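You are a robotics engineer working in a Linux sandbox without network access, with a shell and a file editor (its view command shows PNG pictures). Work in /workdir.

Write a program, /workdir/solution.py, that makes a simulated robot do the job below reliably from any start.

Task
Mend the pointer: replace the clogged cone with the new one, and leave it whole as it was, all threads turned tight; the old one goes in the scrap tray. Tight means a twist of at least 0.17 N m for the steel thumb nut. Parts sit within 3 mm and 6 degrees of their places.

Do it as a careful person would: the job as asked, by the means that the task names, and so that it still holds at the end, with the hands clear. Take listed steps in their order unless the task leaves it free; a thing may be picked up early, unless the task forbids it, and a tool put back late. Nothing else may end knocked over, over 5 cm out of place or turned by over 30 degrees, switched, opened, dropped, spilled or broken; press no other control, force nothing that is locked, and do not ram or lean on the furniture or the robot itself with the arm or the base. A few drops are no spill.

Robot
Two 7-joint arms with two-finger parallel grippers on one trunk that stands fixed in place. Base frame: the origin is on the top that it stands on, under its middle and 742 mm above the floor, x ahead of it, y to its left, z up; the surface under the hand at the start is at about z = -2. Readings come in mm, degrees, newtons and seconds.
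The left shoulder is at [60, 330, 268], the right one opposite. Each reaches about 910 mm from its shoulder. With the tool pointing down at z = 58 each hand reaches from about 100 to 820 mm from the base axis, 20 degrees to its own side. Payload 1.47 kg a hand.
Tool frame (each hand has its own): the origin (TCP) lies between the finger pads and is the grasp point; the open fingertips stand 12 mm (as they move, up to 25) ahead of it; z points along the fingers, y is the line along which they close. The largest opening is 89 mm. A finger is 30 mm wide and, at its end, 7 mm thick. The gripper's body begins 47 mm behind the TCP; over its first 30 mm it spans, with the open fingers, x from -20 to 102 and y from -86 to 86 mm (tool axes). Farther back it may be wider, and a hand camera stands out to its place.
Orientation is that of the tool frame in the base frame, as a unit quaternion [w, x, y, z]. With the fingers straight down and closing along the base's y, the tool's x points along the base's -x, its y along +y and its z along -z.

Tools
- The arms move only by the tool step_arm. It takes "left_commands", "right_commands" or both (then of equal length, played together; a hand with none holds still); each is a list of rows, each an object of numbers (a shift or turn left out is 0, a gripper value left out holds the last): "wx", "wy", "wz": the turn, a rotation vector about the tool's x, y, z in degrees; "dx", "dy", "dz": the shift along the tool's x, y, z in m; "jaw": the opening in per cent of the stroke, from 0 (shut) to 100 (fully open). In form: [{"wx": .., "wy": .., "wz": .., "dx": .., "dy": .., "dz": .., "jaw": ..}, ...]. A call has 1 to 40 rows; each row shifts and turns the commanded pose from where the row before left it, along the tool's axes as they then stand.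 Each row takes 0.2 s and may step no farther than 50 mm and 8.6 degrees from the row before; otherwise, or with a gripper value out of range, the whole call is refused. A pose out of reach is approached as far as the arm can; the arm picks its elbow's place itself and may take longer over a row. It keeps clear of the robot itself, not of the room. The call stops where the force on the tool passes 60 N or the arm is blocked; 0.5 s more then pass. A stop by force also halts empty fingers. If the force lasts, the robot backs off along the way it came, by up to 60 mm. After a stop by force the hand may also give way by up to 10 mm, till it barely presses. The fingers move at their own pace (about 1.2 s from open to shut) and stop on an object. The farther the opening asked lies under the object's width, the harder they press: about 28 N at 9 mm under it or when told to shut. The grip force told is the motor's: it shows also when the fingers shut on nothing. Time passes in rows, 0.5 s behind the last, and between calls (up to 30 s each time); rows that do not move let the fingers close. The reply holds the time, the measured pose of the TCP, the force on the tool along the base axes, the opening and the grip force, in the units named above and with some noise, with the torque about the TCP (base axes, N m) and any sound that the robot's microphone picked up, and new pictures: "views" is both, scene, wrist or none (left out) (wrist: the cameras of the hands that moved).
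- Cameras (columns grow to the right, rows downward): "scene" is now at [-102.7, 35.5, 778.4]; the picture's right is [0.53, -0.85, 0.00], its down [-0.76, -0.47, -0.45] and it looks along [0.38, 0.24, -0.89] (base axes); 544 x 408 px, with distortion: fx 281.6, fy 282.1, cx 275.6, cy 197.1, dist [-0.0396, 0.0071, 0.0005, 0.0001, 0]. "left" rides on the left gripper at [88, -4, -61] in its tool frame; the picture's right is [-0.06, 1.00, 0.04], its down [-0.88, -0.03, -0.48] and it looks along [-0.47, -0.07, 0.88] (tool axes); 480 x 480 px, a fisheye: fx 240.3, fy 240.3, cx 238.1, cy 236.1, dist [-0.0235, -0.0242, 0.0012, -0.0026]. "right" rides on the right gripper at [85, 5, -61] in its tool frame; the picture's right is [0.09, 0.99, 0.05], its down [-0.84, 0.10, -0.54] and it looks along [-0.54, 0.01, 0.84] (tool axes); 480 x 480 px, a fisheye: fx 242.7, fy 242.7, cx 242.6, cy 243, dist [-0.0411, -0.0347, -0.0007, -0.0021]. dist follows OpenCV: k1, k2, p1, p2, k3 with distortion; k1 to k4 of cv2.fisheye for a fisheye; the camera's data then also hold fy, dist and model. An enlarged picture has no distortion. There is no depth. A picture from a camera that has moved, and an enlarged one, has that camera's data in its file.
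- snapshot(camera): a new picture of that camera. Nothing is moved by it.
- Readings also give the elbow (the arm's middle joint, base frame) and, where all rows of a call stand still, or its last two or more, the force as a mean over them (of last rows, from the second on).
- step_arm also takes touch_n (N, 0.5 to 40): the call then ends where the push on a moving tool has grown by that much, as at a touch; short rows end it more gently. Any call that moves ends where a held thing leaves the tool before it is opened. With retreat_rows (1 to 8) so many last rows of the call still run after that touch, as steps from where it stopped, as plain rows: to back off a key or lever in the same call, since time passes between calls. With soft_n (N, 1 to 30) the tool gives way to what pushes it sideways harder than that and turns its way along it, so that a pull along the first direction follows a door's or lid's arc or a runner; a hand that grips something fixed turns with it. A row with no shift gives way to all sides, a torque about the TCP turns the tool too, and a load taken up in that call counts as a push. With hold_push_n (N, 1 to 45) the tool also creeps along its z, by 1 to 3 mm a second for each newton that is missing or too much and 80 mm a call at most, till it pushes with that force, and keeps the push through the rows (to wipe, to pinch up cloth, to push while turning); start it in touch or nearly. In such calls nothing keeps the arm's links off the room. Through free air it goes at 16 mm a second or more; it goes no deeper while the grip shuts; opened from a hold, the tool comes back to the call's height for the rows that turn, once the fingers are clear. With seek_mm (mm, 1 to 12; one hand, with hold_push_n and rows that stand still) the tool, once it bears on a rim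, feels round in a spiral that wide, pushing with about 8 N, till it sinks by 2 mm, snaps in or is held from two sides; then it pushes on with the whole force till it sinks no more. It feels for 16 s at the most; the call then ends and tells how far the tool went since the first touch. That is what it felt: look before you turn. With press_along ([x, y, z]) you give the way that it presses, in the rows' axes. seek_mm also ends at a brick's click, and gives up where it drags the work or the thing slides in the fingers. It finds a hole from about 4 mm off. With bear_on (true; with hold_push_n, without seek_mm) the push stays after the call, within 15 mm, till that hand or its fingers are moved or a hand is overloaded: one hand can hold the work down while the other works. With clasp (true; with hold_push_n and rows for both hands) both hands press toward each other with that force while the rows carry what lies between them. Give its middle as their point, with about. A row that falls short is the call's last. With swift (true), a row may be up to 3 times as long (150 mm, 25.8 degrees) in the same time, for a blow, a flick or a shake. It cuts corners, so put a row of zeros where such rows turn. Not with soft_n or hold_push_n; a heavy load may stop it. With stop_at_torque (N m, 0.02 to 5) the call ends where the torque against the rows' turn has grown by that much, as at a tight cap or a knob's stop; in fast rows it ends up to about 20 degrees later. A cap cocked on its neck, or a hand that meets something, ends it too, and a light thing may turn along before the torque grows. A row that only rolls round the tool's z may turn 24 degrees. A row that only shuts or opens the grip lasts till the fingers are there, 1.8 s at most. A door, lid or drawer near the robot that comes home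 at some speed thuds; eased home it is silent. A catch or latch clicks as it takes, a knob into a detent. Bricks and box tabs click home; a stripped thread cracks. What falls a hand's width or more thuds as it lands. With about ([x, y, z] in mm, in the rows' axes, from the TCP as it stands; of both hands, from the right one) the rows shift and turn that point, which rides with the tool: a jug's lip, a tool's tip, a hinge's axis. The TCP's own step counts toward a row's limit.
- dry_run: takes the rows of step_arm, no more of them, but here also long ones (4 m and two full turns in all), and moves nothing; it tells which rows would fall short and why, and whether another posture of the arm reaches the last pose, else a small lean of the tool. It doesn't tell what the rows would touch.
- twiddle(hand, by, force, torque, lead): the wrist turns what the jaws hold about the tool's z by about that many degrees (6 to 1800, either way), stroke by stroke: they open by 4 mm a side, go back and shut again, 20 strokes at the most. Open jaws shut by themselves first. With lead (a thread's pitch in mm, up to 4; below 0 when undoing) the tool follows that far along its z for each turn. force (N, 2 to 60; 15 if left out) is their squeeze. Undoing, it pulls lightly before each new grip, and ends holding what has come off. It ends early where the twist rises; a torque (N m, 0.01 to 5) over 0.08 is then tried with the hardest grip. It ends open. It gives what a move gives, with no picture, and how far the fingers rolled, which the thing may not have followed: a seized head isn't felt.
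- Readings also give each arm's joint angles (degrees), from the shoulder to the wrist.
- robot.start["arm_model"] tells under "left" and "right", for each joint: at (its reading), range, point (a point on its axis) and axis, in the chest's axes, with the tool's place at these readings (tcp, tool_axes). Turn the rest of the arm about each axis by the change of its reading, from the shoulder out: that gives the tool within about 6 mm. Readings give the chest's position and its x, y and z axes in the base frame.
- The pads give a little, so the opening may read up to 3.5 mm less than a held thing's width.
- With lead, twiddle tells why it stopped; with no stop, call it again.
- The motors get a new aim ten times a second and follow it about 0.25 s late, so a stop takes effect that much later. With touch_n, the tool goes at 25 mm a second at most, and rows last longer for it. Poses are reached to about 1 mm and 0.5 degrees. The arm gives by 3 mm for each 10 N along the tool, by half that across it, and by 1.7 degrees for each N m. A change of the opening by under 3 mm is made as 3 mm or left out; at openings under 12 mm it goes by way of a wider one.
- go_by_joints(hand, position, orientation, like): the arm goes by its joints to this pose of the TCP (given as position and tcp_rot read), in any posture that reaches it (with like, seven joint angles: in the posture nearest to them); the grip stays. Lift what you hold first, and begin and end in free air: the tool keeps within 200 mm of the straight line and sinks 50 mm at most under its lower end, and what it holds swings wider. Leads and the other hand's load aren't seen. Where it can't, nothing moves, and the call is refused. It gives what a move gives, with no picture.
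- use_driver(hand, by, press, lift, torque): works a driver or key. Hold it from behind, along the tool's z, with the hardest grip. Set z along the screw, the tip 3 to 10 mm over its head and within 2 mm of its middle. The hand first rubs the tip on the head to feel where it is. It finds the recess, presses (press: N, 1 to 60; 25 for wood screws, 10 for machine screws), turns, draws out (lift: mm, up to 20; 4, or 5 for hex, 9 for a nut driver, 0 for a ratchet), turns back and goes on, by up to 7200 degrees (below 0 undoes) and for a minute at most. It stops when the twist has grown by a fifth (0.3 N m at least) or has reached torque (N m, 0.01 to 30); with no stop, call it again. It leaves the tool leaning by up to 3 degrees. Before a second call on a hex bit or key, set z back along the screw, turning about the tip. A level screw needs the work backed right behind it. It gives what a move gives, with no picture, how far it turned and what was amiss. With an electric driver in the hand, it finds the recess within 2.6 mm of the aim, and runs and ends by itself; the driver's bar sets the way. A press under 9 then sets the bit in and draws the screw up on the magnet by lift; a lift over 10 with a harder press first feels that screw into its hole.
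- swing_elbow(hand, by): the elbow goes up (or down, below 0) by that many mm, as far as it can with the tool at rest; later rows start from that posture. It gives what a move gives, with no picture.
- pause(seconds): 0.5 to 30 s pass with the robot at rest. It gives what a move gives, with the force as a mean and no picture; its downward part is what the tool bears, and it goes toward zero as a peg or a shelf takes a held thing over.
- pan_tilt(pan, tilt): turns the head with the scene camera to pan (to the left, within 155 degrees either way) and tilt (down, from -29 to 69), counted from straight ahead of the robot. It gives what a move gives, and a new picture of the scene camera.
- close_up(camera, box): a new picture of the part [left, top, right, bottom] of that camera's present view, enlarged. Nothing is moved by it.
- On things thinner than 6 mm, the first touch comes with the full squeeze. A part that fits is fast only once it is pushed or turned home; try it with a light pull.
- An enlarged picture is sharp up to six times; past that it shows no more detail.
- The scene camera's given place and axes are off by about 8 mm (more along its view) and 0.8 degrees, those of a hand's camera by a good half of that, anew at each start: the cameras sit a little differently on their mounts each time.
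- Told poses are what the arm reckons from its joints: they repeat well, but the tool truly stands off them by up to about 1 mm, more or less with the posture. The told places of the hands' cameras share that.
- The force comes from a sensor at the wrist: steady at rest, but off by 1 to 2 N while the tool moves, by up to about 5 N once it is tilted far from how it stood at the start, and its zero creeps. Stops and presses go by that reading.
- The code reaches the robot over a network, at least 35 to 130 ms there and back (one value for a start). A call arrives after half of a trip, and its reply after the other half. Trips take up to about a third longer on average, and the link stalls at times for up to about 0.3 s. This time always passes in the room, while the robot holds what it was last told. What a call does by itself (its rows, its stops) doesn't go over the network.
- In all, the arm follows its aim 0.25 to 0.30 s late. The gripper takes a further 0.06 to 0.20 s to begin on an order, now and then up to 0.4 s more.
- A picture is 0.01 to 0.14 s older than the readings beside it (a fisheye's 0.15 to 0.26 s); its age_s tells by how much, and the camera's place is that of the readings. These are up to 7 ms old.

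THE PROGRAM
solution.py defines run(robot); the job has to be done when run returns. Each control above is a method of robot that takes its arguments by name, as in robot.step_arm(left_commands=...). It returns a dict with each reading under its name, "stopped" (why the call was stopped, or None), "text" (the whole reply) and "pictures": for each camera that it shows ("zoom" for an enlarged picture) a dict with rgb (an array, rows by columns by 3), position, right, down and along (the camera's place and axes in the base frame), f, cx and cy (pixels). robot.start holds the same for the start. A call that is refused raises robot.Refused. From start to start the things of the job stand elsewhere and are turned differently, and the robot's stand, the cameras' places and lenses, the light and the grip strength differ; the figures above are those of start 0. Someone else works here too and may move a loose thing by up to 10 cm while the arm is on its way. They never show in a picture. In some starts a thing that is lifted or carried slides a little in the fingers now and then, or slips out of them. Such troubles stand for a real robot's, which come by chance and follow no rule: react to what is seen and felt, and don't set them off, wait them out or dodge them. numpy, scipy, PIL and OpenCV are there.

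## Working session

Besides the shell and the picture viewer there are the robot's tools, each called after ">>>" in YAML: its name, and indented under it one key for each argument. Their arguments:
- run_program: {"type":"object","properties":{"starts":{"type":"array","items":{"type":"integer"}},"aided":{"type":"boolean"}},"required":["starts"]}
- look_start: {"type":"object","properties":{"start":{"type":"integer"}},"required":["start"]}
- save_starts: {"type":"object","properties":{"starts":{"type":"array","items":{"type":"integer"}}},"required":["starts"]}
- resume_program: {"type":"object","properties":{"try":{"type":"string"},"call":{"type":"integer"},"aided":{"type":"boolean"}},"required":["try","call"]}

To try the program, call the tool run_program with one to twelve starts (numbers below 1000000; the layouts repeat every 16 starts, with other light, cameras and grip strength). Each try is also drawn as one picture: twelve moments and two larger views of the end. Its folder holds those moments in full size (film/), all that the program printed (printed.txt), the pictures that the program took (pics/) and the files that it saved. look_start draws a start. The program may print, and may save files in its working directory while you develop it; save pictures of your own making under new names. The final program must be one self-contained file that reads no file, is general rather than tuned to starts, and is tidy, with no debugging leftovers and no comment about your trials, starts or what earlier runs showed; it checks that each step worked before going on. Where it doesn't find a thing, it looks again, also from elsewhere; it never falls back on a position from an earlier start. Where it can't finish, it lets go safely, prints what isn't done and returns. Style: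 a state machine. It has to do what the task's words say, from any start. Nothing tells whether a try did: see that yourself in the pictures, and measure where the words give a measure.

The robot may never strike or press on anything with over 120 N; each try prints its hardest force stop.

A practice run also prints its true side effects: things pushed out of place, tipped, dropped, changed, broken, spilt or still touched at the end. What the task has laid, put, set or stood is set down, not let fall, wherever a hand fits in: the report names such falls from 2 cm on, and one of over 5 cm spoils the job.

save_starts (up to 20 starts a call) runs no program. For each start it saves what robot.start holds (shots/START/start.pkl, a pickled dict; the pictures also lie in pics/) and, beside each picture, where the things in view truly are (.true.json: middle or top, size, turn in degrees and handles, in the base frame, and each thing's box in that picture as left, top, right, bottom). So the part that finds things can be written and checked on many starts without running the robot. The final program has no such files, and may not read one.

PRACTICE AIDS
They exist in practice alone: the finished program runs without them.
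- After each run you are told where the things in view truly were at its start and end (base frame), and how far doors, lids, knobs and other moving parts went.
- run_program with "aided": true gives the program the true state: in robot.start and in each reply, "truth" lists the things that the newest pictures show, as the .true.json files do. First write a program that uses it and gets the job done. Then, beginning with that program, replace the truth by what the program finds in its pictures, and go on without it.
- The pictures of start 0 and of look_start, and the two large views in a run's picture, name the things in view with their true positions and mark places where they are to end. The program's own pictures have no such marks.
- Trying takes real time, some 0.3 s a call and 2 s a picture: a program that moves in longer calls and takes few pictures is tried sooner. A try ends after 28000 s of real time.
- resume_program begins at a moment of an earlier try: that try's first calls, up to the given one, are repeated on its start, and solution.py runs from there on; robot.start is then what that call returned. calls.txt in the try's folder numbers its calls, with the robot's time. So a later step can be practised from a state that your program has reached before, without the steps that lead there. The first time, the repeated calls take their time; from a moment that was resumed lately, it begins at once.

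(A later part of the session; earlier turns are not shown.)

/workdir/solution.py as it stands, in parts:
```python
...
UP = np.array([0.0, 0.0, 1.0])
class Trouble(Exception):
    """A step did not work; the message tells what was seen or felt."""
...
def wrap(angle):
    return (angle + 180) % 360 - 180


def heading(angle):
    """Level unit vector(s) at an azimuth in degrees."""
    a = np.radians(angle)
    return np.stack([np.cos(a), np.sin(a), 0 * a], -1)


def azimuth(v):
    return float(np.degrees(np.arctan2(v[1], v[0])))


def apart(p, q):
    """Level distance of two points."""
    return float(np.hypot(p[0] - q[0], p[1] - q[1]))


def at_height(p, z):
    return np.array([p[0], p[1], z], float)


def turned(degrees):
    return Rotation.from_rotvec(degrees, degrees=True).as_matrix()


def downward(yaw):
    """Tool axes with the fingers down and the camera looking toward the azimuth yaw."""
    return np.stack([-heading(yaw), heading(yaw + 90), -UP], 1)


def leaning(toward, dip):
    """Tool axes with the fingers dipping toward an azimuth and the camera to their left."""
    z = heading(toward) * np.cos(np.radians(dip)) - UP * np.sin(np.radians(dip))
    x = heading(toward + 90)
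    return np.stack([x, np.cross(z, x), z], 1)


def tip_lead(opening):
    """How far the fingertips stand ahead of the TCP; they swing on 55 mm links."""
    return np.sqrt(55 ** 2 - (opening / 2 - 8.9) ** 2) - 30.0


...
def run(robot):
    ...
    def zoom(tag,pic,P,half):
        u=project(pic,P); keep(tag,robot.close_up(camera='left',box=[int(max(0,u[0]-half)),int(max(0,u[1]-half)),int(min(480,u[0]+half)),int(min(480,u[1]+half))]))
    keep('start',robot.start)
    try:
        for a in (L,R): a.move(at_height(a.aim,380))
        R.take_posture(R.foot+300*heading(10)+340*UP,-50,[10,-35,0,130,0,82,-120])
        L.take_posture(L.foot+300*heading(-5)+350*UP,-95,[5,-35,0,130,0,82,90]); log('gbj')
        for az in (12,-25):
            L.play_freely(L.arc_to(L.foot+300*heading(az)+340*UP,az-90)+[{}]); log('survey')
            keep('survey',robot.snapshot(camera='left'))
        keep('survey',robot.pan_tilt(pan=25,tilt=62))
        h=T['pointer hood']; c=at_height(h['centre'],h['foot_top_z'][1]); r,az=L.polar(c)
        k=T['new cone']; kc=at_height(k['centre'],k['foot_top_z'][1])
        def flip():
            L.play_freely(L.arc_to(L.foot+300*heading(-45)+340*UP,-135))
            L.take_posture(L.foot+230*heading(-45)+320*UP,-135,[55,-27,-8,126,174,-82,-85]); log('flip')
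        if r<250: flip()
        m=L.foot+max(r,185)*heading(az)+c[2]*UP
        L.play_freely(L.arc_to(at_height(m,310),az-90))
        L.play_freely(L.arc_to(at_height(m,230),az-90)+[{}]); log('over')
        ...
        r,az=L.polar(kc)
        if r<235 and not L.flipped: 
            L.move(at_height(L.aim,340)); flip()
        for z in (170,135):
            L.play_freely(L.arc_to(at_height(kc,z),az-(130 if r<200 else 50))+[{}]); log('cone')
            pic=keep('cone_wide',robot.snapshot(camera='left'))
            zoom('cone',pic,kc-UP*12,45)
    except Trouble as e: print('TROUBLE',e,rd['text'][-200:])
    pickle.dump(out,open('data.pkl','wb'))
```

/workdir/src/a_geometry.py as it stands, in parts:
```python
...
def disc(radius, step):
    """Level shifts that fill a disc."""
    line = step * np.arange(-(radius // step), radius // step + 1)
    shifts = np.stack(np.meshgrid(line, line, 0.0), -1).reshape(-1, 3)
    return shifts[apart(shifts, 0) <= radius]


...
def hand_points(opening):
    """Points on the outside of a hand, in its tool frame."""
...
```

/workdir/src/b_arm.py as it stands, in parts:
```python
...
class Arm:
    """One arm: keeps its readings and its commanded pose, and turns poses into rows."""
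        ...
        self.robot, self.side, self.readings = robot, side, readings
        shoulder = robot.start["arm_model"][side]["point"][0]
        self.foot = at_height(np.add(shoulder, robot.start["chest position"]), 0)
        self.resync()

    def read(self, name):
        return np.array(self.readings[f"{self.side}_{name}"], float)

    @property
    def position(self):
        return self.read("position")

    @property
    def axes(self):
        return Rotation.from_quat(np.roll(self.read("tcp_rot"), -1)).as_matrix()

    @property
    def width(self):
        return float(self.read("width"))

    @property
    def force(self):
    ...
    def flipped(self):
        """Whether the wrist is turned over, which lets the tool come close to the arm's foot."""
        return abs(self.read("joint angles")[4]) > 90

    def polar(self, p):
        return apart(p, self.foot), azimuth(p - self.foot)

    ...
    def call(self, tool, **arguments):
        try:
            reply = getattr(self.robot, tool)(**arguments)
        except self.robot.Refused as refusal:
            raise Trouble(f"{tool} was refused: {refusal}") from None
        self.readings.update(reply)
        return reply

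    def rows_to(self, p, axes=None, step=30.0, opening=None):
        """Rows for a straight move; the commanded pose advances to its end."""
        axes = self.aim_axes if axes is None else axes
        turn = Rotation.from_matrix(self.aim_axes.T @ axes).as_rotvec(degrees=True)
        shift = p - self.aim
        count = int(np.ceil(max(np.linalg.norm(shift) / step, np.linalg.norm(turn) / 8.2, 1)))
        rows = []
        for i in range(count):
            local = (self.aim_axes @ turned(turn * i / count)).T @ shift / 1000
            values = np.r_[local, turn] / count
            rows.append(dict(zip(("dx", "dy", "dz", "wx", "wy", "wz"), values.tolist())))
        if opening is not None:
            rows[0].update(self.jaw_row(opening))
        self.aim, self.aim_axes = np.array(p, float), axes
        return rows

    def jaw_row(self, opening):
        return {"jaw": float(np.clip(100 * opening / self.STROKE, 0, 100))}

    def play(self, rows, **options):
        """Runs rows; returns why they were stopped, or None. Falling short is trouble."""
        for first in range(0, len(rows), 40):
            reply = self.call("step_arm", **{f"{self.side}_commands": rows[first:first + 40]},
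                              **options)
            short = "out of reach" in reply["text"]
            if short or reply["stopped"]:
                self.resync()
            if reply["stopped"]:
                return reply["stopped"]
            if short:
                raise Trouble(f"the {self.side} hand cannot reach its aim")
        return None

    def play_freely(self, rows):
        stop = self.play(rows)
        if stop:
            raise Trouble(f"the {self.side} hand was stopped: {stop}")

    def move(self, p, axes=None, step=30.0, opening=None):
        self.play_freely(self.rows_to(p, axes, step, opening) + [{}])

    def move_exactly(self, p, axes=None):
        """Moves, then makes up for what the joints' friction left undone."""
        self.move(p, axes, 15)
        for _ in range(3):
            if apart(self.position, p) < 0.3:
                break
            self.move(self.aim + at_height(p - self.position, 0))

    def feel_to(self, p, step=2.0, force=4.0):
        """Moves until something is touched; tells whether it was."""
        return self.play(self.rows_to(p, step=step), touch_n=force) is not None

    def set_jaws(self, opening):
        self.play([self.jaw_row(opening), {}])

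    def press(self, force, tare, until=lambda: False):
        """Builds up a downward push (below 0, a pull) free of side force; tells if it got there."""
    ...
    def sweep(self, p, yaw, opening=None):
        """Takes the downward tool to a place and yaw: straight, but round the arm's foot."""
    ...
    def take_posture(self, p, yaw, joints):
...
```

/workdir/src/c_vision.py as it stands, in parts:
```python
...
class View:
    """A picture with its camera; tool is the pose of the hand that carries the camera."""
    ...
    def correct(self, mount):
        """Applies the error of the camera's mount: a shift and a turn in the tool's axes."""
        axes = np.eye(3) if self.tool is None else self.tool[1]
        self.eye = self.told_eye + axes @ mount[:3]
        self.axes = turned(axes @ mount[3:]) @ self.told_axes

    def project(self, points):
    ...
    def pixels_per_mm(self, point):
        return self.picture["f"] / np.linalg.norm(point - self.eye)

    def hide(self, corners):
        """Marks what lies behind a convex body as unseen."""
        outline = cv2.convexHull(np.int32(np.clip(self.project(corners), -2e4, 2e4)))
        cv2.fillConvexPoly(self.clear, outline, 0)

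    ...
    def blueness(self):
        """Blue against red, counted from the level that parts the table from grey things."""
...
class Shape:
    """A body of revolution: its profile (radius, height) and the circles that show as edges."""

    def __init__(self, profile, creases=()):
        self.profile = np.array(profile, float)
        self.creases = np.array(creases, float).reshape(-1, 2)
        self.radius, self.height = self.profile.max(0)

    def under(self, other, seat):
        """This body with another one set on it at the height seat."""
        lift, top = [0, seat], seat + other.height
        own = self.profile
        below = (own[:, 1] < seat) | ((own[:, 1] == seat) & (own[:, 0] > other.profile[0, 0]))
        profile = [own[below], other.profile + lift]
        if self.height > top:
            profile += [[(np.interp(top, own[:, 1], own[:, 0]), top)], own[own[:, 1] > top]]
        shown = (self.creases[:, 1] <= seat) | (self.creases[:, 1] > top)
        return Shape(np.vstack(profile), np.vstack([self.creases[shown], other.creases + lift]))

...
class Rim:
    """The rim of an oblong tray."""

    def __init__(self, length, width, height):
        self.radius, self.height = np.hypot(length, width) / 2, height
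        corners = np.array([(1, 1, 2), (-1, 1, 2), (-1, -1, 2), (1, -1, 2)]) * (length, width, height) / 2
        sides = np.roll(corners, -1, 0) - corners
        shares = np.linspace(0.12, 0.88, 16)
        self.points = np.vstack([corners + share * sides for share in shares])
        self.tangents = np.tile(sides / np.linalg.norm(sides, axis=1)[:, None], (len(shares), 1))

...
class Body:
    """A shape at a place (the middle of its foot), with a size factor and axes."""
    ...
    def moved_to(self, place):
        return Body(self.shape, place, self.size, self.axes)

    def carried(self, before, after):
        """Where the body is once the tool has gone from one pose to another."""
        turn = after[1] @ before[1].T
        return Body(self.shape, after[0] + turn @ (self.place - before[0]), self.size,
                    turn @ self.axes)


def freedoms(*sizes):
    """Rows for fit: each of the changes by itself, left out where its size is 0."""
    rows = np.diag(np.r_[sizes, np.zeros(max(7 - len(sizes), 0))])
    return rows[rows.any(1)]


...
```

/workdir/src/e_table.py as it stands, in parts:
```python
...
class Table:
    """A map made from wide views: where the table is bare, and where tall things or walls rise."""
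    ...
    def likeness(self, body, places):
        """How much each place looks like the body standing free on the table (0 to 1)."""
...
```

```bash
cd /workdir && python3 - <<'E'
s=open('src/c_vision.py').read()
s=s.replace('''    """A body of revolution: its profile (radius, height) and the circles that show as edges."""

    def __init__(self, profile, creases=()):
''','''    """A body of revolution: its profile (radius, height) and the circles that show as edges.

    A part also has the height of its seat in the pointer, and that of the fingertips on it.
    """

    def __init__(self, name, profile, creases, seat=0.0, hold=0.0):
        self.name, self.seat, self.hold = name, seat, hold
''').replace('''    def under(self, other, seat):
        """This body with another one set on it at the height seat."""
        lift, top = [0, seat], seat + other.height
        own = self.profile
''','''    def under(self, other):
        """This body with a part on its seat."""
        own, seat = self.profile, other.seat
        lift, top = [0, seat], seat + other.height
''').replace('''        return Shape(np.vstack(profile), np.vstack([self.creases[shown], other.creases + lift]))''','''        creases = np.vstack([self.creases[shown], other.creases + lift])
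        return Shape(self.name, np.vstack(profile), creases)''').replace('''    def __init__(self, length, width, height):
        self.radius, self.height = np.hypot(length, width) / 2, height
        corners = np.array([(1, 1, 2), (-1, 1, 2), (-1, -1, 2), (1, -1, 2)]) * (length, width, height) / 2
''','''    def __init__(self, name, length, width, height):
        self.name, self.radius, self.height = name, np.hypot(length, width) / 2, height
        corners = np.array([(a * length / 2, b * width / 2, height)
                            for a, b in ((1, 1), (-1, 1), (-1, -1), (1, -1))])
''')
open('src/c_vision.py','w').write(s)
s=open('src/b_arm.py').read()
s=s.replace('''        count = int(np.ceil(max(np.linalg.norm(shift) / step, np.linalg.norm(turn) / 8.2, 1)))
''','''        turn[np.abs(turn) < 1e-6] = 0
        most = 8.2 if turn[:2].any() else 23
        count = int(np.ceil(max(np.linalg.norm(shift) / step, np.linalg.norm(turn) / most, 1)))
''').replace('''    @property
    def width(self):''','''    @property
    def pose(self):
        return self.position, self.axes

    @property
    def width(self):''')
open('src/b_arm.py','w').write(s)
E
cat > src/d_shapes.py <<'E'


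# ---------------------------------------------------------------- the things, in mm at size 1

FLANGE, BOSS, SPINDLE = 21.0, 29.0, 87.0
PITCH, THREAD = 1.25, 7.7
BASE = Shape("pointer", [(47.5, 0), (47.9, 2.5), (47.9, 12), (38.4, FLANGE), (24, FLANGE), (24, 27.5),
                         (22.5, BOSS), (3.9, BOSS), (3.9, 85.8), (2.8, SPINDLE)],
             [(22.5, BOSS), (2.8, SPINDLE)])
OLD, NEW = (Shape(name, [(18.3, 0), (18.3, 10.5), (14.45, 30.2)],
                  [(14.45, 30.2), (6.25, 30.2), (4.2, 30.2)], seat=BOSS, hold=4)
            for name in ("clogged cone", "new cone"))
COLLAR = Shape("collar", [(10.9, 0), (11.3, 0.5), (11.3, 14.5), (10.8, 15)], [(10.8, 15), (4.6, 15)],
               seat=59.2, hold=4)
NUT = Shape("nut", [(7.5, 0), (7.5, 5), (12.5, 5), (12.5, 14), (11.5, 15)], [(11.5, 15), (4.2, 15)],
            seat=74.2, hold=4.5)
HOOD = Shape("hood", [(27, 0), (27, 71.5), (26.5, 73.7), (25, 75.4), (23, 76)], [(27, 0)],
             seat=FLANGE, hold=48)
TUBE, TUBE_OFFSET = Shape("tube", [(6.05, 0), (6.05, 14.4), (5.4, 15)], [(4.2, 15)]), 15.0
TRAY = Rim("scrap tray", 115, 95, 27)
E
cat > src/f_bench.py <<'E'


class Eye:
    """The camera on the working hand."""

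    def __init__(self, arm):
        self.arm, self.mount = arm, np.zeros(6)
        self.first = View(arm.robot.start["pictures"][arm.side], arm.pose)

    def view(self, picture, load):
        place, axes = self.arm.pose
        view = View(picture, (place, axes))
        view.correct(self.mount)
        half, tip = self.arm.width / 2, tip_lead(self.arm.width) + 2
        for side in (1, -1):
            finger = [(x, side * (half + y), z) for x in (-17, 17)
                      for y, z in ((-1.5, tip), (12, tip), (-1.5, -45), (55, -30))]
            view.hide(place + finger @ axes.T)
        if load is not None:
            ring = load.shape.ring(2)
            view.hide(load.point(np.vstack([ring, ring + load.shape.height * UP])))
        return view

    def wide(self, load=None):
        """A whole picture; load is a held body that is in the way."""
        side = self.arm.side
        return self.view(self.arm.call("snapshot", camera=side)["pictures"][side], load)

    def close(self, point, reach, load=None):
        """An enlarged picture of what lies within reach of a point."""
        (place, axes), (first_place, first_axes) = self.arm.pose, self.first.tool
        point = first_place + first_axes @ axes.T @ (point - place)
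        self.first.correct(self.mount)
        frame = np.array(self.first.clear.shape[::-1])
        half = np.clip(reach * self.first.pixels_per_mm(point), frame.min() / 12, frame.min() / 3)
        middle = np.clip(self.first.project(point), half, frame - half)
        box = [int(edge) for edge in np.r_[middle - half, middle + half]]
        return self.view(self.arm.call("close_up", camera=self.arm.side, box=box)["pictures"]["zoom"],
                         load)


# ---------------------------------------------------------------- getting about and looking

class Bench:
    """Where things are, and how the working hand gets to them and finds them."""

    TOOL = np.zeros(3), np.eye(3)
    HIGH = 340.0        # over everything on the table
    NEAR, FAR = 245.0, 335.0        # the wrist is turned over within NEAR, and back beyond FAR

    def __init__(self, robot):
        readings = dict(robot.start)
        self.hand = Arm(robot, "left", readings)
        self.holder = Holder(Arm(robot, "right", readings))
        self.eye = Eye(self.hand)
        self.table, self.z, self.size = None, 0.0, 1.0
        self.bodies = {}        # what stands on the table
        self.grip = None        # the held body, in the tool's frame

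    @property
    def load(self):
        return self.grip and self.grip.carried(self.TOOL, self.hand.pose)

    def overhang(self):
        """How far the fingers or their load reach below the TCP."""
        return max(25, self.grip.place[2]) if self.grip else 25

    def clearance(self, points, but=None):
        """The least gap between the points (last axes) and the things, the walls and the arm's post."""
        table, height = self.table, points[..., 2] - self.z
        gaps = [table.at(table.to_wall, points) + 10,
                np.maximum(table.at(table.to_tall, points) + height / 3, height - 300),
                apart(points, self.hand.foot) - 75]
        for thing, body in self.bodies.items():
            if thing is not but:
                girth = body.shape.girth(np.clip(height - 10, 6, body.shape.height - 6))
                top = body.top[2] + (TUBE.height if body.shape.height > 70 else 0)
                gaps.append(np.maximum(apart(points, body.place) - girth, points[..., 2] - top))
        return np.min(gaps, axis=(0, -1))

    def best_yaw(self, p, opening, but=None, wish=None):
        """The yaw nearest to the wish that leaves the hand room at p, and that room."""
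        bearing = self.hand.polar(p)[1]
        yaws = bearing + np.arange(-165, -49, 1.0)
        points = p + np.array([hand_points(opening) @ downward(yaw).T for yaw in yaws])
        gaps = self.clearance(points, but)
        best = np.argmax(np.minimum(gaps, 18) - 0.1 * abs(wrap(yaws - (wish or bearing - 100))))
        return yaws[best], gaps[best]

    def free_spot(self, part):
        """A bare place near the pointer where the part can wait and be taken up again."""
        table, pointer = self.table, self.bodies[BASE].place
        spots = table.cells[::2, ::2][table.room[::2, ::2] > part.radius + 20]
        for thing, body in self.bodies.items():
            distance = 120 if {HOOD, BASE, TRAY} & {part, thing} else 68
            spots = spots[apart(spots, body.place) > distance]
        reach = apart(spots, self.hand.foot)
        low, high = (185, self.FAR - 30) if self.hand.flipped else (self.NEAR + 15, 450)
        cost = (apart(spots, pointer) + 6 * np.abs(reach - np.clip(reach, low, high))
                + 300 * self.holder.in_the_way(spots))
        for spot in spots[np.argsort(cost)][:600]:
            if self.best_yaw(spot + (part.hold + 23) * UP, 2 * part.radius + 18)[1] > 14:
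                return spot
        raise Trouble(f"no free place is seen for the {part.name}")

    def rise(self, z=None):
        """Lifts the hand straight up, by default till it clears the pointer."""
        z = self.z + 130 + self.overhang() if z is None else z
        if self.hand.aim[2] < z - 1:
            self.hand.move(at_height(self.hand.aim, z), step=20)

    def turn_wrist(self):
        hand = self.hand
        self.holder.withdraw()
        self.rise(self.HIGH - 20)
        inner, outer = (hand.foot + reach * heading(-45) + z * UP
                        for reach, z in ((230, self.HIGH - 20), (300, self.HIGH)))
        if hand.flipped:
            hand.sweep(inner, -135)
            hand.take_posture(outer, -135, [45, -35, 0, 130, 0, 82, 90])
        else:
            hand.sweep(outer, -135)
            hand.take_posture(inner, -135, [55, -27, -8, 126, 174, -82, -85])

    def travel(self, p, yaw, opening=None, z=None):
        """Takes the hand over a place, above the pointer's height."""
        hand = self.hand
        z = self.z + 130 + self.overhang() if z is None else z
        self.rise()
        reach = hand.polar(p)[0]
        if reach > self.FAR if hand.flipped else reach < self.NEAR:
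            self.turn_wrist()
        if self.holder.in_the_way(p):
            self.holder.withdraw()
        if hand.aim[2] > z + 60:
            hand.sweep(at_height(p, z + 60), yaw, opening)
        hand.sweep(at_height(p, z), yaw, opening)

    def survey(self, bearings):
        """Maps the table from high above, at some bearings from the arm's foot."""
        hand, views = self.hand, []
        self.holder.withdraw()
        self.rise(self.HIGH)
        for bearing in bearings:
            p, yaw = hand.foot + 300 * heading(bearing) + self.HIGH * UP, bearing - 90
            if bearing < 15 or self.clearance(p + hand_points(89) @ downward(yaw).T) > 20:
                hand.sweep(p, yaw)
                views.append(self.eye.wide(self.load))
        self.table = Table(views, self.z)

    def recognise(self, thing, shape):
        """Picks a thing out on the map; tells whether it is there."""
        table = self.table
        reach = apart(table.cells, self.hand.foot)
        places = table.cells[(table.room < 10) & (table.room > -shape.radius - 30)
                             & (table.to_wall > 10) & (reach > 100) & (reach < 620)
                             & (apart(table.cells, 0) > 100)]
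        for other, body in self.bodies.items():
            if other is not thing:
                places = places[apart(places, body.place) > 0.6 * (shape.radius + body.shape.radius)]
        trials = [Body(shape, places[0], self.size, turned(yaw * UP))
                  for yaw in (range(0, 180, 10) if thing is TRAY else [0])]
        scores = np.array([table.likeness(trial, places) for trial in trials])
        if thing is NEW:
            scores *= table.blueness(places[:, None] + shape.ring(-7) + 25 * UP) < -0.4
        trial, place = np.unravel_index(scores.argmax(), scores.shape)
        if scores.max() < (0.3 if thing is NEW else 0.5):
            return False
        self.bodies[thing] = trials[trial].moved_to(places[place])
        return True

    def search(self, thing, shape):
        """Looks for a thing all over the table, if need be from more and more places."""
        for bearings in ((12, -22, -56), (-70, -40, -5, 30), (50, 12, -22, -56, -80)):
            self.survey(bearings)
            if self.recognise(thing, shape):
                return
        raise Trouble(f"the {thing.name} is not found")

    def look_at(self, thing, spread):
        """Measures a thing near its expected place; tells whether it is there."""
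        body = self.bodies[thing]
        extent = np.hypot(body.shape.radius, 0.4 * body.shape.height) + spread
        self.view = view = self.eye.close(body.middle, 1.1 * extent, self.load)
        slack = 3.0 if thing is TRAY else 1.0
        places = body.place + disc(spread, slack)
        scores = agreement(body, [view], places, slack)
        body = body.moved_to(places[scores.argmax()])
        if thing is not TRAY:
            body = fit(body, [view], freedoms(2, 2))
        if scores.max() < 0.45 or (thing is not TRAY and body.support < 0.45):
            return False
        self.bodies[thing] = body
        return True

    def visit(self, thing, height, opening, wish=None, aside=0.0):
        """Hovers over a thing, wherever it has got to, turned for work at a height above it."""
        for _ in range(3):
            body = self.bodies[thing]
            yaw, _ = self.best_yaw(body.place + height * UP, opening, thing, wish)
            self.travel(body.place, yaw, None if self.grip else opening)
            if aside:
                self.hand.move(self.hand.aim + aside * heading(yaw))
            if self.look_at(thing, 15):
                return self.bodies[thing]
            self.search(thing, body.shape)
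        raise Trouble(f"the {thing.name} is not recognised from near by")

    def tube_bearing(self, body):
        """The side of the hood's top on which its tube stands, in the last close picture."""
        bearings = np.arange(0, 360, 1.5)
        places = body.top + TUBE_OFFSET * self.size * heading(bearings)
        return bearings[agreement(Body(TUBE, body.top, self.size), [self.view], places, 1.0).argmax()]


class Holder:
    """The second hand, whose shut fingertips press on the flange of the pointer's base."""

    DIP, PUSH = 45.0, 32.0

    def __init__(self, arm):
        self.arm, self.spot, self.toward = arm, None, None
        self.home = arm.foot + 300 * heading(10) + Bench.HIGH * UP

    def rest(self):
        self.arm.take_posture(self.home, -50, [10, -35, 0, 130, 0, 82, -120])

    def in_the_way(self, points):
        if self.spot is None:
            return np.zeros(np.shape(points)[:-1], bool)
        along, across = ((points - self.spot) @ heading(self.toward + turn) for turn in (0, 90))
        return (along < -30) & (np.abs(across - 30) < 170)

    def pose(self, pointer, toward, radius, lift):
        """The tool's pose with its fingertips at a radius, and lifted off the flange."""
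        axes = leaning(toward, self.DIP)
        tips = pointer.point(FLANGE * UP) - radius * heading(toward) + (lift + 3.2) * UP
        return tips - tip_lead(0) * axes[:, 2], axes

    def choose_side(self, bench):
        """A direction that suits both arms and keeps the hand off the things around."""
        pointer, table = bench.bodies[BASE], bench.table
        natural, bearing = self.arm.polar(pointer.place)[1], bench.hand.polar(pointer.place)[1]
        low, high = (-120, -95) if bench.hand.flipped else (-135, -75)

        def cost(toward):
            p, axes = self.pose(pointer, toward, 33, 0)
            points = p + hand_points(20)[8:] @ axes.T
            low_points = points[points[:, 2] < bench.z + 45]
            gap = min(bench.clearance(points, BASE),
                      table.at(table.room, low_points[apart(low_points, pointer.place) > 85]).min())
            roll = toward - 180 - bearing
            return (abs(toward - natural) + 3 * abs(roll - np.clip(roll, low, high))
                    + 2 * np.clip(8 - gap, 0, 16))

        return min(natural + np.arange(-35, 36, 5), key=cost)

    def apply(self, bench):
        if self.spot is not None:
            return
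        arm, pointer = self.arm, bench.bodies[BASE]
        self.spot, self.toward = pointer.place, self.choose_side(bench)
        wall = HOOD.radius * pointer.size

        def at(radius, lift):
            return self.pose(pointer, self.toward, wall + radius, lift)[0]

        axes = leaning(self.toward, self.DIP)
        arm.play_freely(arm.rows_to(at(60, 220), axes, opening=0) + arm.rows_to(at(20, 35), step=20))
        tare = arm.force
        if arm.feel_to(at(10, 3.5), 5, force=6):
            raise Trouble("the holding hand met something above the base")
        # Brushing the hood and drawing back leaves the fingertips on the narrow flat of the flange.
        arm.move(at(2.5, 3.5), step=2)
        arm.move(at(4.3, 3.5))
        if not (arm.feel_to(at(4.3, -5), 1) and arm.press(self.PUSH, tare)):
            raise Trouble("the holding hand got no firm purchase on the base")

    def withdraw(self):
        if self.spot is not None:
            arm, back = self.arm, -heading(self.toward)
            arm.move(arm.position + 12 * UP + 3 * back, step=4)
            arm.move(at_height(arm.aim + 50 * back, 260), step=20)
            arm.move(self.home, downward(-50))
            self.spot = None
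E
cat > src/g_job.py <<'E'


# ---------------------------------------------------------------- the job

State = Enum("State", "SURVEY MEASURE PLAN MAKE_ROOM PULL_HOOD UNDO_NUT LIFT_OFF PARK SCRAP FETCH "
                      "SET_ON TIGHTEN PRESS_HOOD SLIDE_BACK CHECK RECOVER GIVE_UP DONE")


class Job:
    """The state machine: each state's method does a step, checks it, and names the next state."""

    WORN, MENDED = [OLD, COLLAR, NUT, HOOD], [NEW, COLLAR, NUT, HOOD]
    TIGHT, TWIST = 0.17, 0.26       # N m: what is asked of the nut, and what is aimed at
    STROKE = 90.0
    ROOMY = 175.0       # nearer than this to the arm's foot, the hand cannot turn

    def __init__(self, robot):
        self.bench = Bench(robot)
        self.hand, self.holder, self.eye = self.bench.hand, self.bench.holder, self.bench.eye
        self.stack = list(self.WORN)        # the parts on the base
        self.slack = 0.0        # how far the nut stands above its seat
        self.measured = self.scrapped = self.tight = self.pressed = False
        self.home = self.tube = self.trouble = None
        self.troubles = Counter()

    def run(self):
        state = State.SURVEY
        while state is not State.DONE:
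            try:
                state = getattr(self, state.name.lower())()
            except Trouble as trouble:
                print(f"{state.name}: {trouble}")
                self.troubles[state] += 1
                state = State.RECOVER if self.troubles[state] <= 4 else State.GIVE_UP

    # ------------------------------------------------ shared moves

    @property
    def pointer(self):
        return self.bench.bodies[BASE]

    def width(self, part):
        return 2 * part.radius * self.bench.size

    def grasp_height(self, part):
        """Height of the TCP above a held part's foot."""
        return part.hold * self.bench.size + tip_lead(self.width(part))

    def seat(self, part):
        return (part.seat + (self.slack if part is NUT else 0)) * self.bench.size

    def straddle(self, part, thing, foot, wish=None):
        """Brings the open fingers round a part, at the height foot on a thing; returns its body."""
        bench, hand = self.bench, self.hand
        height = foot + self.grasp_height(part)
        body = bench.visit(thing, height, self.width(part) + 18, wish)
        hand.move(body.top + 45 * UP, step=15)
        if not bench.look_at(thing, 5):
            raise Trouble(f"the {thing.name} is no longer under the hand")
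        body = bench.bodies[thing]
        hand.move(at_height(body.place, hand.aim[2] - 10))
        if hand.feel_to(body.place + height * UP, 5, force=5):
            raise Trouble(f"the fingers met something on their way round the {part.name}")
        return Body(part, body.place + foot * UP, bench.size)

    def clasp(self, body):
        """Shuts the fingers on a body, and notes how it sits in them."""
        hand, part = self.hand, body.shape
        hand.set_jaws(self.width(part) - 12)
        if not -3.5 < hand.width - self.width(part) < 1.5:
            raise Trouble(f"the fingers shut to {hand.width:.1f} mm, which is not the {part.name}")
        across = hand.axes[:, 1]
        body = body.moved_to(body.place + across * (across @ (hand.position - body.place)))
        view = self.eye.close(body.middle, part.radius + 0.4 * part.height + 8)
        body = fit(body, [view], freedoms(1, 1, 0, 0.01))
        self.bench.bodies.pop(part, None)
        self.bench.grip = body.carried(hand.pose, Bench.TOOL)

    def check_grip(self):
        """Looks how the held part sits now; tells whether that is still fit for fine work."""
        bench, hand = self.bench, self.hand
        body, axes = bench.load, hand.axes
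        view = self.eye.close(body.middle, body.shape.radius + 0.4 * body.shape.height + 8)
        freedom = np.zeros((3, 7))
        freedom[0, :3], freedom[1, :3], freedom[2, 4:] = 2 * axes[:, 0], 2 * axes[:, 2], 3 * axes[:, 1]
        seen = fit(body, [view], freedom, (3, 2, 1, 0.5, 0.4))
        bench.grip = seen.carried(hand.pose, Bench.TOOL)
        return seen.support > 0.45 and seen.axes[2, 2] > np.cos(np.radians(2.5))

    def let_go(self):
        self.bench.grip = None
        self.hand.set_jaws(self.hand.width + 14)

    def set_down(self, place, floor):
        """Lowers the held part till it stands, at most floor above the table, and lets go."""
        bench, hand = self.bench, self.hand
        target = hand.position + at_height(place, bench.z) - bench.load.place
        hand.move(at_height(target, hand.aim[2]))
        touched = hand.feel_to(target + (floor + 6) * UP, 5) or hand.feel_to(target - 6 * UP, 1.2, 3)
        body = bench.load
        if not touched or body.place[2] > bench.z + floor + 8:
            raise Trouble(f"the {body.shape.name} did not come down where it should")
        self.let_go()
        return Body(body.shape, at_height(body.place, bench.z + floor), bench.size)

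    def hold_base(self):
        """Has the second hand press the base down; returns the yaw that keeps clear of it."""
        if self.holder.spot is None:
            self.bench.visit(BASE, 95, 70)
            self.holder.apply(self.bench)
        return self.holder.toward - 180

    def touch_hood(self):
        """Sets the fingertips on the hood, either side of its tube; returns the height of its top."""
        bench, hand = self.bench, self.hand
        top = bench.visit(BASE, 120, 22, self.tube).top
        tube = bench.tube_bearing(self.pointer)
        yaw = hand.yaw + wrap(2 * (tube - hand.yaw)) / 2
        hand.move(top + 60 * UP, downward(yaw), 15)
        if hand.feel_to(top + 40 * UP, 5) or not hand.feel_to(top + 8 * UP, 1.2, 3):
            raise Trouble("the hood's top is not felt where it is seen")
        return hand.position[2] - tip_lead(hand.width)

    def slide_pointer(self, place):
        """Slides the closed pointer over the table by its hood."""
        hand = self.hand
        wish = self.bench.best_yaw(place + 95 * UP, self.width(HOOD) + 18, BASE)[0]
        body = self.straddle(HOOD, BASE, self.seat(HOOD), wish)
        hand.set_jaws(self.width(HOOD) - 12)
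        start = hand.position
        blocked = hand.feel_to(hand.aim + at_height(place - body.place, 0), 4, force=12)
        self.bench.bodies[BASE] = self.pointer.moved_to(
            self.pointer.place + at_height(hand.position - start, 0))
        self.let_go()
        if blocked:
            raise Trouble("the pointer does not slide")

    def nut_pose(self, yaw):
        return (self.pointer.place + (self.seat(NUT) + self.grasp_height(NUT)) * UP), downward(yaw)

    def regrip_rows(self, yaw):
        hand, width = self.hand, self.width(NUT)
        return ([hand.jaw_row(width + 8)] + hand.rows_to(*self.nut_pose(yaw))
                + [hand.jaw_row(width - 12)])

    def turn_rows(self, yaw):
        """Rows that turn the gripped nut to a yaw and follow its thread."""
        self.slack = np.clip(self.slack + PITCH * wrap(yaw - self.hand.yaw) / 360, 0, THREAD)
        return self.hand.rows_to(*self.nut_pose(yaw))

    # ------------------------------------------------ states

    def survey(self):
        hand = self.hand
        for arm in (hand, self.holder.arm):
            arm.move(at_height(arm.aim, Bench.HIGH + 40), opening=Arm.STROKE)
        self.holder.rest()
        hand.take_posture(hand.foot + 300 * heading(-5) + (Bench.HIGH + 10) * UP, -95,
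                          [5, -35, 0, 130, 0, 82, 90])
        self.bench.search(BASE, BASE.under(HOOD))
        return State.MEASURE

    def measure(self):
        """Finds the camera's mount and the pointer's size from all round, and heights by a touch."""
        bench, hand, eye = self.bench, self.hand, self.eye
        pointer, views, sightings = self.pointer, [], []
        reach, bearing = hand.polar(pointer.place)
        centre = hand.foot + max(reach, 185) * heading(bearing)
        bench.travel(centre, bearing - 90, Arm.STROKE, z=bench.z + 230)
        for roll, z, ahead in ((-90, 230, 0), (-60, 190, -20), (-60, 145, 0), (-105, 160, 60),
                               (-105, 145, 0), (-150, 145, 0), (-150, 190, 0)):
            hand.sweep(centre + ahead * heading(bearing + roll) + (bench.z + z) * UP, bearing + roll)
            views.append(eye.close(pointer.middle, 85))
            places = pointer.place + disc(30, 2)
            sightings.append(places[agreement(pointer, views[-1:], places, 2.5).argmax()])
        mount = eye.mount.copy()
        pointer = fit(pointer.moved_to(np.median(sightings, axis=0)), views,
                      freedoms(10, 10, 10, 0.03, 0, 0, 0, 4, 4, 0, 0.5, 0.5, 0.5),
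                      (9, 7, 4, 2, 1, 0.6, 0.4, 0.4), mount)
        if pointer.support < 0.6:
            raise Trouble("the views of the pointer do not agree")
        eye.mount, bench.bodies[BASE] = mount, pointer
        bench.z, bench.size = pointer.place[2], pointer.size
        error = self.touch_hood() - pointer.top[2]
        self.tube = bench.tube_bearing(self.pointer)
        eye.mount[2] -= error
        bench.z += error
        self.pointer.place[2] = bench.z
        for view in bench.table.views:
            view.correct(eye.mount)
        bench.table = Table(bench.table.views, bench.z)
        for thing in (NEW, TRAY):
            if not bench.recognise(thing, thing):
                bench.search(thing, thing)
        self.measured = True
        return State.PLAN

    def plan(self):
        """Names the next step from what is on the base and in the hand."""
        shape = BASE
        for part in [HOOD] if HOOD in self.stack else self.stack:
            shape = shape.under(part)
        self.pointer.shape = shape
        held = self.bench.grip and self.bench.grip.shape
        if held is OLD:
            return State.SCRAP
        if held:
            return State.PARK if OLD in self.stack else State.SET_ON
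        if self.stack == self.WORN:
            cramped = self.hand.polar(self.pointer.place)[0] < self.ROOMY - 10
            return State.MAKE_ROOM if cramped else State.PULL_HOOD
        if OLD in self.stack:
            return State.UNDO_NUT if NUT in self.stack else State.LIFT_OFF
        if NUT in self.stack and not self.tight:
            return State.TIGHTEN
        if self.stack != self.MENDED or not self.scrapped:
            return State.FETCH
        if not self.pressed:
            return State.PRESS_HOOD
        return State.CHECK if self.home is None else State.SLIDE_BACK

    def make_room(self):
        if self.home is None:
            self.home = self.pointer.place.copy()
        bearing = self.hand.polar(self.pointer.place)[1]
        self.slide_pointer(self.hand.foot + self.ROOMY * heading(bearing))
        return State.PLAN

    def pull_hood(self):
        hand = self.hand
        wish = self.hold_base()
        body = self.straddle(HOOD, BASE, self.seat(HOOD), wish)
        self.tube = self.bench.tube_bearing(self.pointer)
        tare = hand.force
        self.clasp(body)
        start = hand.position
        hand.press(-40, tare, until=lambda: hand.position[2] > start[2] + 4)
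        hand.move(start + 14 * UP, step=3)
        self.stack.remove(HOOD)
        return State.PLAN

    def undo_nut(self):
        hand, middle = self.hand, self.hold_base()
        self.straddle(NUT, BASE, self.seat(NUT), middle)
        for _ in range(13):
            rows = []
            for _ in range(3):
                rows += self.regrip_rows(middle - self.STROKE / 2)
                rows += self.turn_rows(middle + self.STROKE / 2)
            hand.play_freely(rows)
            if self.slack > 0.8 * THREAD and not hand.feel_to(hand.aim + 3.5 * UP, 1, force=5):
                self.slack = THREAD
                hand.play_freely(hand.rows_to(*self.nut_pose(hand.yaw), 1) + self.regrip_rows(middle))
                self.clasp(Body(NUT, self.pointer.place + self.seat(NUT) * UP, self.bench.size))
                hand.move(hand.aim + 12 * UP, step=3)
                self.stack.remove(NUT)
                return State.PLAN
        raise Trouble("the nut does not come off")

    def lift_off(self):
        hand, part, wish = self.hand, self.stack[-1], self.hold_base()
        self.clasp(self.straddle(part, BASE, self.seat(part), wish))
        if hand.feel_to(hand.aim + (SPINDLE + 6 - part.seat) * UP, 4, force=25):
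            raise Trouble(f"the {part.name} sticks on the spindle")
        self.stack.remove(part)
        return State.PLAN

    def park(self):
        bench, part = self.bench, self.bench.grip.shape
        spot = bench.free_spot(part)
        bench.travel(spot, bench.best_yaw(spot + self.grasp_height(part) * UP, self.width(part) + 18)[0])
        self.check_grip()
        bench.bodies[part] = self.set_down(spot, 0)
        bench.rise()
        if not bench.look_at(part, 10):
            raise Trouble(f"the {part.name} is not seen standing where it was set")
        return State.PLAN

    def scrap(self):
        bench = self.bench
        tray = bench.visit(TRAY, 32, self.width(OLD) + 14, aside=25)
        self.check_grip()
        self.set_down(tray.place, 4)
        self.scrapped = True
        return State.PLAN

    def fetch(self):
        part = self.MENDED[len(self.stack)] if self.scrapped else OLD
        if part is NUT:
            self.hold_base()
        self.clasp(self.straddle(part, part, 0))
        return State.PLAN

    def set_on(self):
        bench, hand, part = self.bench, self.hand, self.bench.grip.shape
        wish = self.holder.toward - 180
        bench.visit(BASE, self.seat(part) + self.grasp_height(part), self.width(part) + 14, wish, 30)
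        hand.move(at_height(hand.aim, self.pointer.top[2] + bench.overhang() + 12), step=15)
        if not self.check_grip():
            return State.PARK
        if not bench.look_at(BASE, 5):
            raise Trouble("the pointer is no longer under the hand")
        foot = self.pointer.place - hand.aim_axes @ bench.grip.place
        seated = foot + self.seat(part) * UP
        hand.move_exactly(foot + (self.pointer.shape.height * bench.size + 4) * UP)
        shift = at_height(hand.aim - foot, 0)
        touched = (hand.feel_to(hand.aim - 9 * UP, 1.2)
                   or hand.feel_to(seated + shift - 4 * UP, 2.5, force=6))
        if not touched or abs(hand.position[2] - seated[2]) > 3.5:
            raise Trouble(f"the {part.name} stopped {hand.position[2] - seated[2]:.1f} mm above its seat")
        self.let_go()
        self.stack.append(part)
        return State.PLAN

    def tighten(self):
        hand, middle = self.hand, self.hold_base()
        first, last = middle + self.STROKE / 2, middle - self.STROKE / 2
        if np.linalg.norm(hand.position - self.nut_pose(middle)[0]) > 5:
            self.straddle(NUT, BASE, self.seat(NUT), middle)
        for _ in range(40):
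            hand.play_freely(self.regrip_rows(first))
            if hand.play(self.turn_rows(last), stop_at_torque=0.09):
                break
        else:
            raise Trouble("the nut does not come to its seat")
        self.slack, twists = 0.0, []
        hand.play_freely(self.regrip_rows(first))
        for yaw in np.arange(first, last, -3.0):
            hand.play_freely(self.turn_rows(yaw - 3))
            twists.append(hand.read("torque")[2])
            if len(twists) > 2 and np.mean(twists[-3:]) > self.TWIST:
                break
        twist = np.mean(twists[-3:])
        self.let_go()
        if twist < self.TIGHT + 0.02:
            raise Trouble(f"the nut takes only {twist:.2f} N m")
        print(f"The nut is tightened with {twist:.2f} N m.")
        self.tight = True
        self.bench.rise()
        self.holder.withdraw()
        return State.PLAN

    def press_hood(self):
        hand = self.hand
        self.touch_hood()
        tare, start = hand.force, hand.position
        hand.press(45, tare)
        hand.move(start + 3 * UP, step=4)
        hand.feel_to(start - 8 * UP, 1.2, 3)
        gap = hand.position[2] - tip_lead(hand.width) - self.pointer.top[2]
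        if gap > 0.7:
            raise Trouble(f"the hood stands {gap:.1f} mm above its seat")
        self.pressed = True
        return State.PLAN

    def slide_back(self):
        self.slide_pointer(self.home)
        self.home = None
        return State.PLAN

    def check(self):
        self.bench.rise(Bench.HIGH - 60)
        print("The pointer is mended, and the clogged cone is in the scrap tray.")
        return State.DONE

    def recover(self):
        return State.GIVE_UP

    def give_up(self):
        print("Not done.")
        return State.DONE


def run(robot):
    Job(robot).run()
E
cat > dev/trace.py <<'E'


# ======== development tracing (not part of the final program)
import pickle, sys, traceback
np.set_printoptions(precision=2,suppress=True,linewidth=200)
_D=[]; _J={}; _T={}
def _log(*a): print(*a,file=open('log.txt','a'))
def _who():
    f=sys._getframe(2); n=[]
    while f and f.f_code.co_name!='run':
        if f.f_code.co_name[0] not in '_<' and f.f_code.co_name not in('play','play_freely','call'): n.append(f.f_code.co_name)
        f=f.f_back
    return '/'.join(n[::-1])
_call0=Arm.call; _N=[0]
def _call(self,tool,**a):
    _N[0]+=1
    r=_call0(self,tool,**a); tt=r.get('truth'); tt=tt.get('things',tt) if isinstance(tt,dict) else tt; _J['truth']=tt
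    if tool not in('snapshot','close_up','dry_run'):
        extra=[l for l in r['text'].split('\n') if l.startswith('heard') or 'out of reach' in l]
        _log(_N[0],'t%.0f'%r['t'],self.side[0],_who(),self.position,'y%.1f'%(azimuth(self.axes[:,1])-90),'F',self.force,'T%.2f'%self.read('torque')[2],'w%.1f'%self.width,'J',self.read('joint angles').astype(int),(r['stopped'] or '')[:130].replace('the force on the tool changed by as much as','touch'),*extra)
    for t in tt or []:
        if 'centre' in t and 'tone' not in t['name']:
            k=(t['centre'],t['yaw'],t['tilt'])
            if _T.get(t['name'])!=k: _log('      TRUE',t['name'],*k,t['foot_top_z']); _T[t['name']]=k
    return r
Arm.call=_call
_view0=Eye.view
def _view(self,picture,load):
    v=_view0(self,picture,load)
    v.rec=dict(n=_N[0],tag=_who(),cam='left',pic={**picture,'rgb':cv2.imencode('.png',picture['rgb'])[1]},p=self.arm.position,R=self.arm.axes,w=self.arm.width,truth=_J.get('truth'),mount=self.mount.copy(),clear=cv2.imencode('.png',v.clear)[1],fits=[],z=_J['job'].bench.z,size=_J['job'].bench.size)
    _D.append(v.rec); return v
Eye.view=_view
_fit0=fit
def fit(body,views,*a,**k):
    b=_fit0(body,views,*a,**k)
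    _log('   ',_N[0],'fit',_who().split('/')[-1],b.shape.name,b.place,'d',b.place-body.place,'size %.3f tilt %.1f sup %.2f'%(b.size,np.degrees(np.arccos(min(1,b.axes[2,2]))),b.support),'agree %.2f'%_J.get('agree',0))
    for v in views: v.rec['fits'].append(dict(name=b.shape.name,profile=b.shape.profile,creases=b.shape.creases,place=b.place.copy(),size=b.size,axes=b.axes,support=b.support))
    return b
_ag0=agreement
def agreement(*a):
    s=_ag0(*a); _J['agree']=s.max(); return s
_rec0=Bench.recognise
def _rec(self,thing,*a):
    ok=_rec0(self,thing,*a); _log('    recognise',thing.name,ok,self.bodies[thing].place if ok else ''); return ok
Bench.recognise=_rec
def run(robot):
    job=_J['job']=Job(robot)
    try: job.run()
    except Exception: print(traceback.format_exc()[-700:])
    _log('END mount',job.eye.mount,'z %.2f size %.3f'%(job.bench.z,job.bench.size))
    pickle.dump(_D,open('data.pkl','wb'))
E
cat > mk.sh <<'E'
#!/bin/bash
# mk.sh [final]: builds solution.py from src/, with tracing unless "final"
cd /workdir; if [ "$1" = final ]; then cat src/*.py > solution.py; else cat src/*.py dev/trace.py $@ > solution.py; fi; python3 -c "import solution" && wc -l solution.py
E
chmod +x mk.sh; ./mk.sh
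```

```text
1318 solution.py
```

>>> run_program:
  starts: [0,2,4]
  aided: true

```text
start 0: the program ran to its end; ended at 45 s after 33 calls; force stops 0; side effects: lp hood is still touched; picture: runs/019_start0/film.png
truly, at the start (base frame, mm): new cone middle [395.0, 312.0, 13.0], turned -89.0 degrees; pointer hood middle [286.0, 278.0, 64.0], turned -79.0 degrees; scrap tray top [244.0, 101.0, 2.0], turned -144.0 degrees; leaflet middle [533.0, 368.0, 122.0], turned -96.0 degrees; tone block middle [346.0, -69.0, 8.0], turned -69.0 degrees; tone block middle [387.0, -159.0, 8.0], turned 0.0 degrees; scrap tray middle [244.0, 101.0, 11.0], turned -144.0 degrees; tone block middle [202.0, -23.0, 8.0], turned -79.0 degrees; tone block middle [368.0, -241.0, 8.0], turned 175.0 degrees; pointer base middle [286.0, 278.0, 41.0], turned -79.0 degrees; tone scale frame middle [218.0, -230.0, 5.0], turned -96.0 degrees
truly, at the end (base frame, mm): new cone middle [395.0, 312.0, 13.0], turned -89.0 degrees; pointer hood middle [286.0, 278.0, 64.0], turned -79.0 degrees; scrap tray top [244.0, 101.0, 2.0], turned -144.0 degrees; pointer base middle [286.0, 278.0, 41.0], turned -79.0 degrees; scrap tray middle [244.0, 101.0, 11.0], turned -144.0 degrees; leaflet middle [533.0, 368.0, 122.0], turned -96.0 degrees; tone block middle [202.0, -23.0, 8.0], turned -79.0 degrees; tone block middle [368.0, -241.0, 8.0], turned 175.0 degrees; tone block middle [303.0, -341.0, 8.0], turned -57.0 degrees; tone block middle [387.0, -159.0, 8.0], turned 0.0 degrees; tone scale frame middle [218.0, -230.0, 5.0], turned -96.0 degrees; tone block middle [346.0, -69.0, 8.0], turned -69.0 degrees; tone block middle [240.0, -431.0, 8.0], turned -154.0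 degrees; tone block middle [112.0, -436.0, 8.0], turned -67.0 degrees
call last):
  File "solution.py", line 1315, in run
    try: job.run()
         ~~~~~~~^^
  File "solution.py", line 922, in run
    state = getattr(self, state.name.lower())()
  File "solution.py", line 1085, in measure
    if not bench.recognise(thing, thing):
           ~~~~~~~~~~~~~~~^^^^^^^^^^^^^^
  File "solution.py", line 1311, in _rec
    ok=_rec0(self,thing,*a); _log('    recognise',thing.name,ok,self.bodies[thing].place if ok else ''); return ok
  File "solution.py", line 772, in recognise
    scores *= table.blueness(places[:, None] + shape.ring(-7) + 25 * UP) < -0.4
              ^^^^^^^^^^^^^^
AttributeError: 'Table' object has no attribute 'blueness'. Did you mean: 'likeness'?

start 2: the program ran to its end; ended at 38 s after 31 calls; force stops 0; side effects: lp hood is still touched; picture: runs/019_start2/film.png
truly, at the start (base frame, mm): new cone middle [439.0, 402.0, 7.0], turned 175.0 degrees; pointer hood middle [367.0, 259.0, 59.0], turned -117.0 degrees; scrap tray top [406.0, 104.0, -5.0], turned -117.0 degrees; tone block middle [417.0, -28.0, 2.0], turned -99.0 degrees; scrap tray middle [406.0, 104.0, 4.0], turned -117.0 degrees; leaflet middle [642.0, 166.0, 122.0], turned -107.0 degrees; tone block middle [294.0, -17.0, 2.0], turned -58.0 degrees; tone block middle [457.0, -148.0, 2.0], turned -50.0 degrees; pointer base middle [367.0, 259.0, 36.0], turned -117.0 degrees; tone block middle [337.0, -286.0, 2.0], turned 149.0 degrees; tone scale frame middle [252.0, -238.0, -1.0], turned -103.0 degrees
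truly, at the end (base frame, mm): new cone middle [439.0, 402.0, 7.0], turned 175.0 degrees; pointer hood middle [367.0, 259.0, 59.0], turned -117.0 degrees; scrap tray top [406.0, 104.0, -5.0], turned -117.0 degrees; pointer base middle [367.0, 259.0, 36.0], turned -117.0 degrees; scrap tray middle [406.0, 104.0, 4.0], turned -117.0 degrees; leaflet middle [642.0, 166.0, 122.0], turned -107.0 degrees; tone block middle [294.0, -17.0, 2.0], turned -58.0 degrees; tone block middle [417.0, -28.0, 2.0], turned -99.0 degrees; tone block middle [337.0, -286.0, 2.0], turned 149.0 degrees; tone scale frame middle [252.0, -238.0, -1.0], turned -103.0 degrees; tone block middle [348.0, -423.0, 2.0], turned -72.0 degrees; tone block middle [457.0, -148.0, 2.0], turned -50.0 degrees; tone block middle [229.0, -488.0, 2.0], turned -83.0 degrees; tone block middle [134.0, -467.0, 2.0], turned -66.0 degrees
call last):
  File "solution.py", line 1315, in run
    try: job.run()
         ~~~~~~~^^
  File "solution.py", line 922, in run
    state = getattr(self, state.name.lower())()
  File "solution.py", line 1085, in measure
    if not bench.recognise(thing, thing):
           ~~~~~~~~~~~~~~~^^^^^^^^^^^^^^
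  File "solution.py", line 1311, in _rec
    ok=_rec0(self,thing,*a); _log('    recognise',thing.name,ok,self.bodies[thing].place if ok else ''); return ok
  File "solution.py", line 772, in recognise
    scores *= table.blueness(places[:, None] + shape.ring(-7) + 25 * UP) < -0.4
              ^^^^^^^^^^^^^^
AttributeError: 'Table' object has no attribute 'blueness'. Did you mean: 'likeness'?

start 4: the program ran to its end; ended at 37 s after 31 calls; force stops 0; side effects: lp hood is still touched; picture: runs/019_start4/film.png
truly, at the start (base frame, mm): new cone middle [298.0, 454.0, 9.0], turned -47.0 degrees; pointer hood middle [344.0, 375.0, 58.0], turned -87.0 degrees; scrap tray top [350.0, 169.0, -2.0], turned -97.0 degrees; pointer base middle [344.0, 375.0, 36.0], turned -87.0 degrees; leaflet middle [575.0, 301.0, 136.0], turned -99.0 degrees; tone block middle [362.0, 34.0, 5.0], turned -98.0 degrees; scrap tray middle [350.0, 169.0, 8.0], turned -97.0 degrees; tone block middle [261.0, 67.0, 5.0], turned -94.0 degrees; tone block middle [381.0, -87.0, 5.0], turned 20.0 degrees; tone scale frame middle [237.0, -138.0, 1.0], turned -113.0 degrees; tone block middle [390.0, -198.0, 5.0], turned -148.0 degrees
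truly, at the end (base frame, mm): new cone middle [298.0, 454.0, 9.0], turned -47.0 degrees; pointer hood middle [344.0, 375.0, 58.0], turned -87.0 degrees; scrap tray top [350.0, 169.0, -2.0], turned -97.0 degrees; pointer base middle [344.0, 375.0, 36.0], turned -87.0 degrees; scrap tray middle [350.0, 169.0, 8.0], turned -97.0 degrees; leaflet middle [575.0, 301.0, 136.0], turned -99.0 degrees; tone block middle [261.0, 67.0, 5.0], turned -94.0 degrees; tone block middle [337.0, -309.0, 5.0], turned -99.0 degrees; tone block middle [390.0, -198.0, 5.0], turned -148.0 degrees; tone block middle [362.0, 34.0, 5.0], turned -98.0 degrees; tone block middle [255.0, -387.0, 5.0], turned -110.0 degrees; tone scale frame middle [237.0, -138.0, 1.0], turned -113.0 degrees; tone block middle [381.0, -87.0, 5.0], turned 20.0 degrees; tone block middle [161.0, -371.0, 5.0], turned -34.0 degrees
call last):
  File "solution.py", line 1315, in run
    try: job.run()
         ~~~~~~~^^
  File "solution.py", line 922, in run
    state = getattr(self, state.name.lower())()
  File "solution.py", line 1085, in measure
    if not bench.recognise(thing, thing):
           ~~~~~~~~~~~~~~~^^^^^^^^^^^^^^
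  File "solution.py", line 1311, in _rec
    ok=_rec0(self,thing,*a); _log('    recognise',thing.name,ok,self.bodies[thing].place if ok else ''); return ok
  File "solution.py", line 772, in recognise
    scores *= table.blueness(places[:, None] + shape.ring(-7) + 25 * UP) < -0.4
              ^^^^^^^^^^^^^^
AttributeError: 'Table' object has no attribute 'blueness'. Did you mean: 'likeness'?
```

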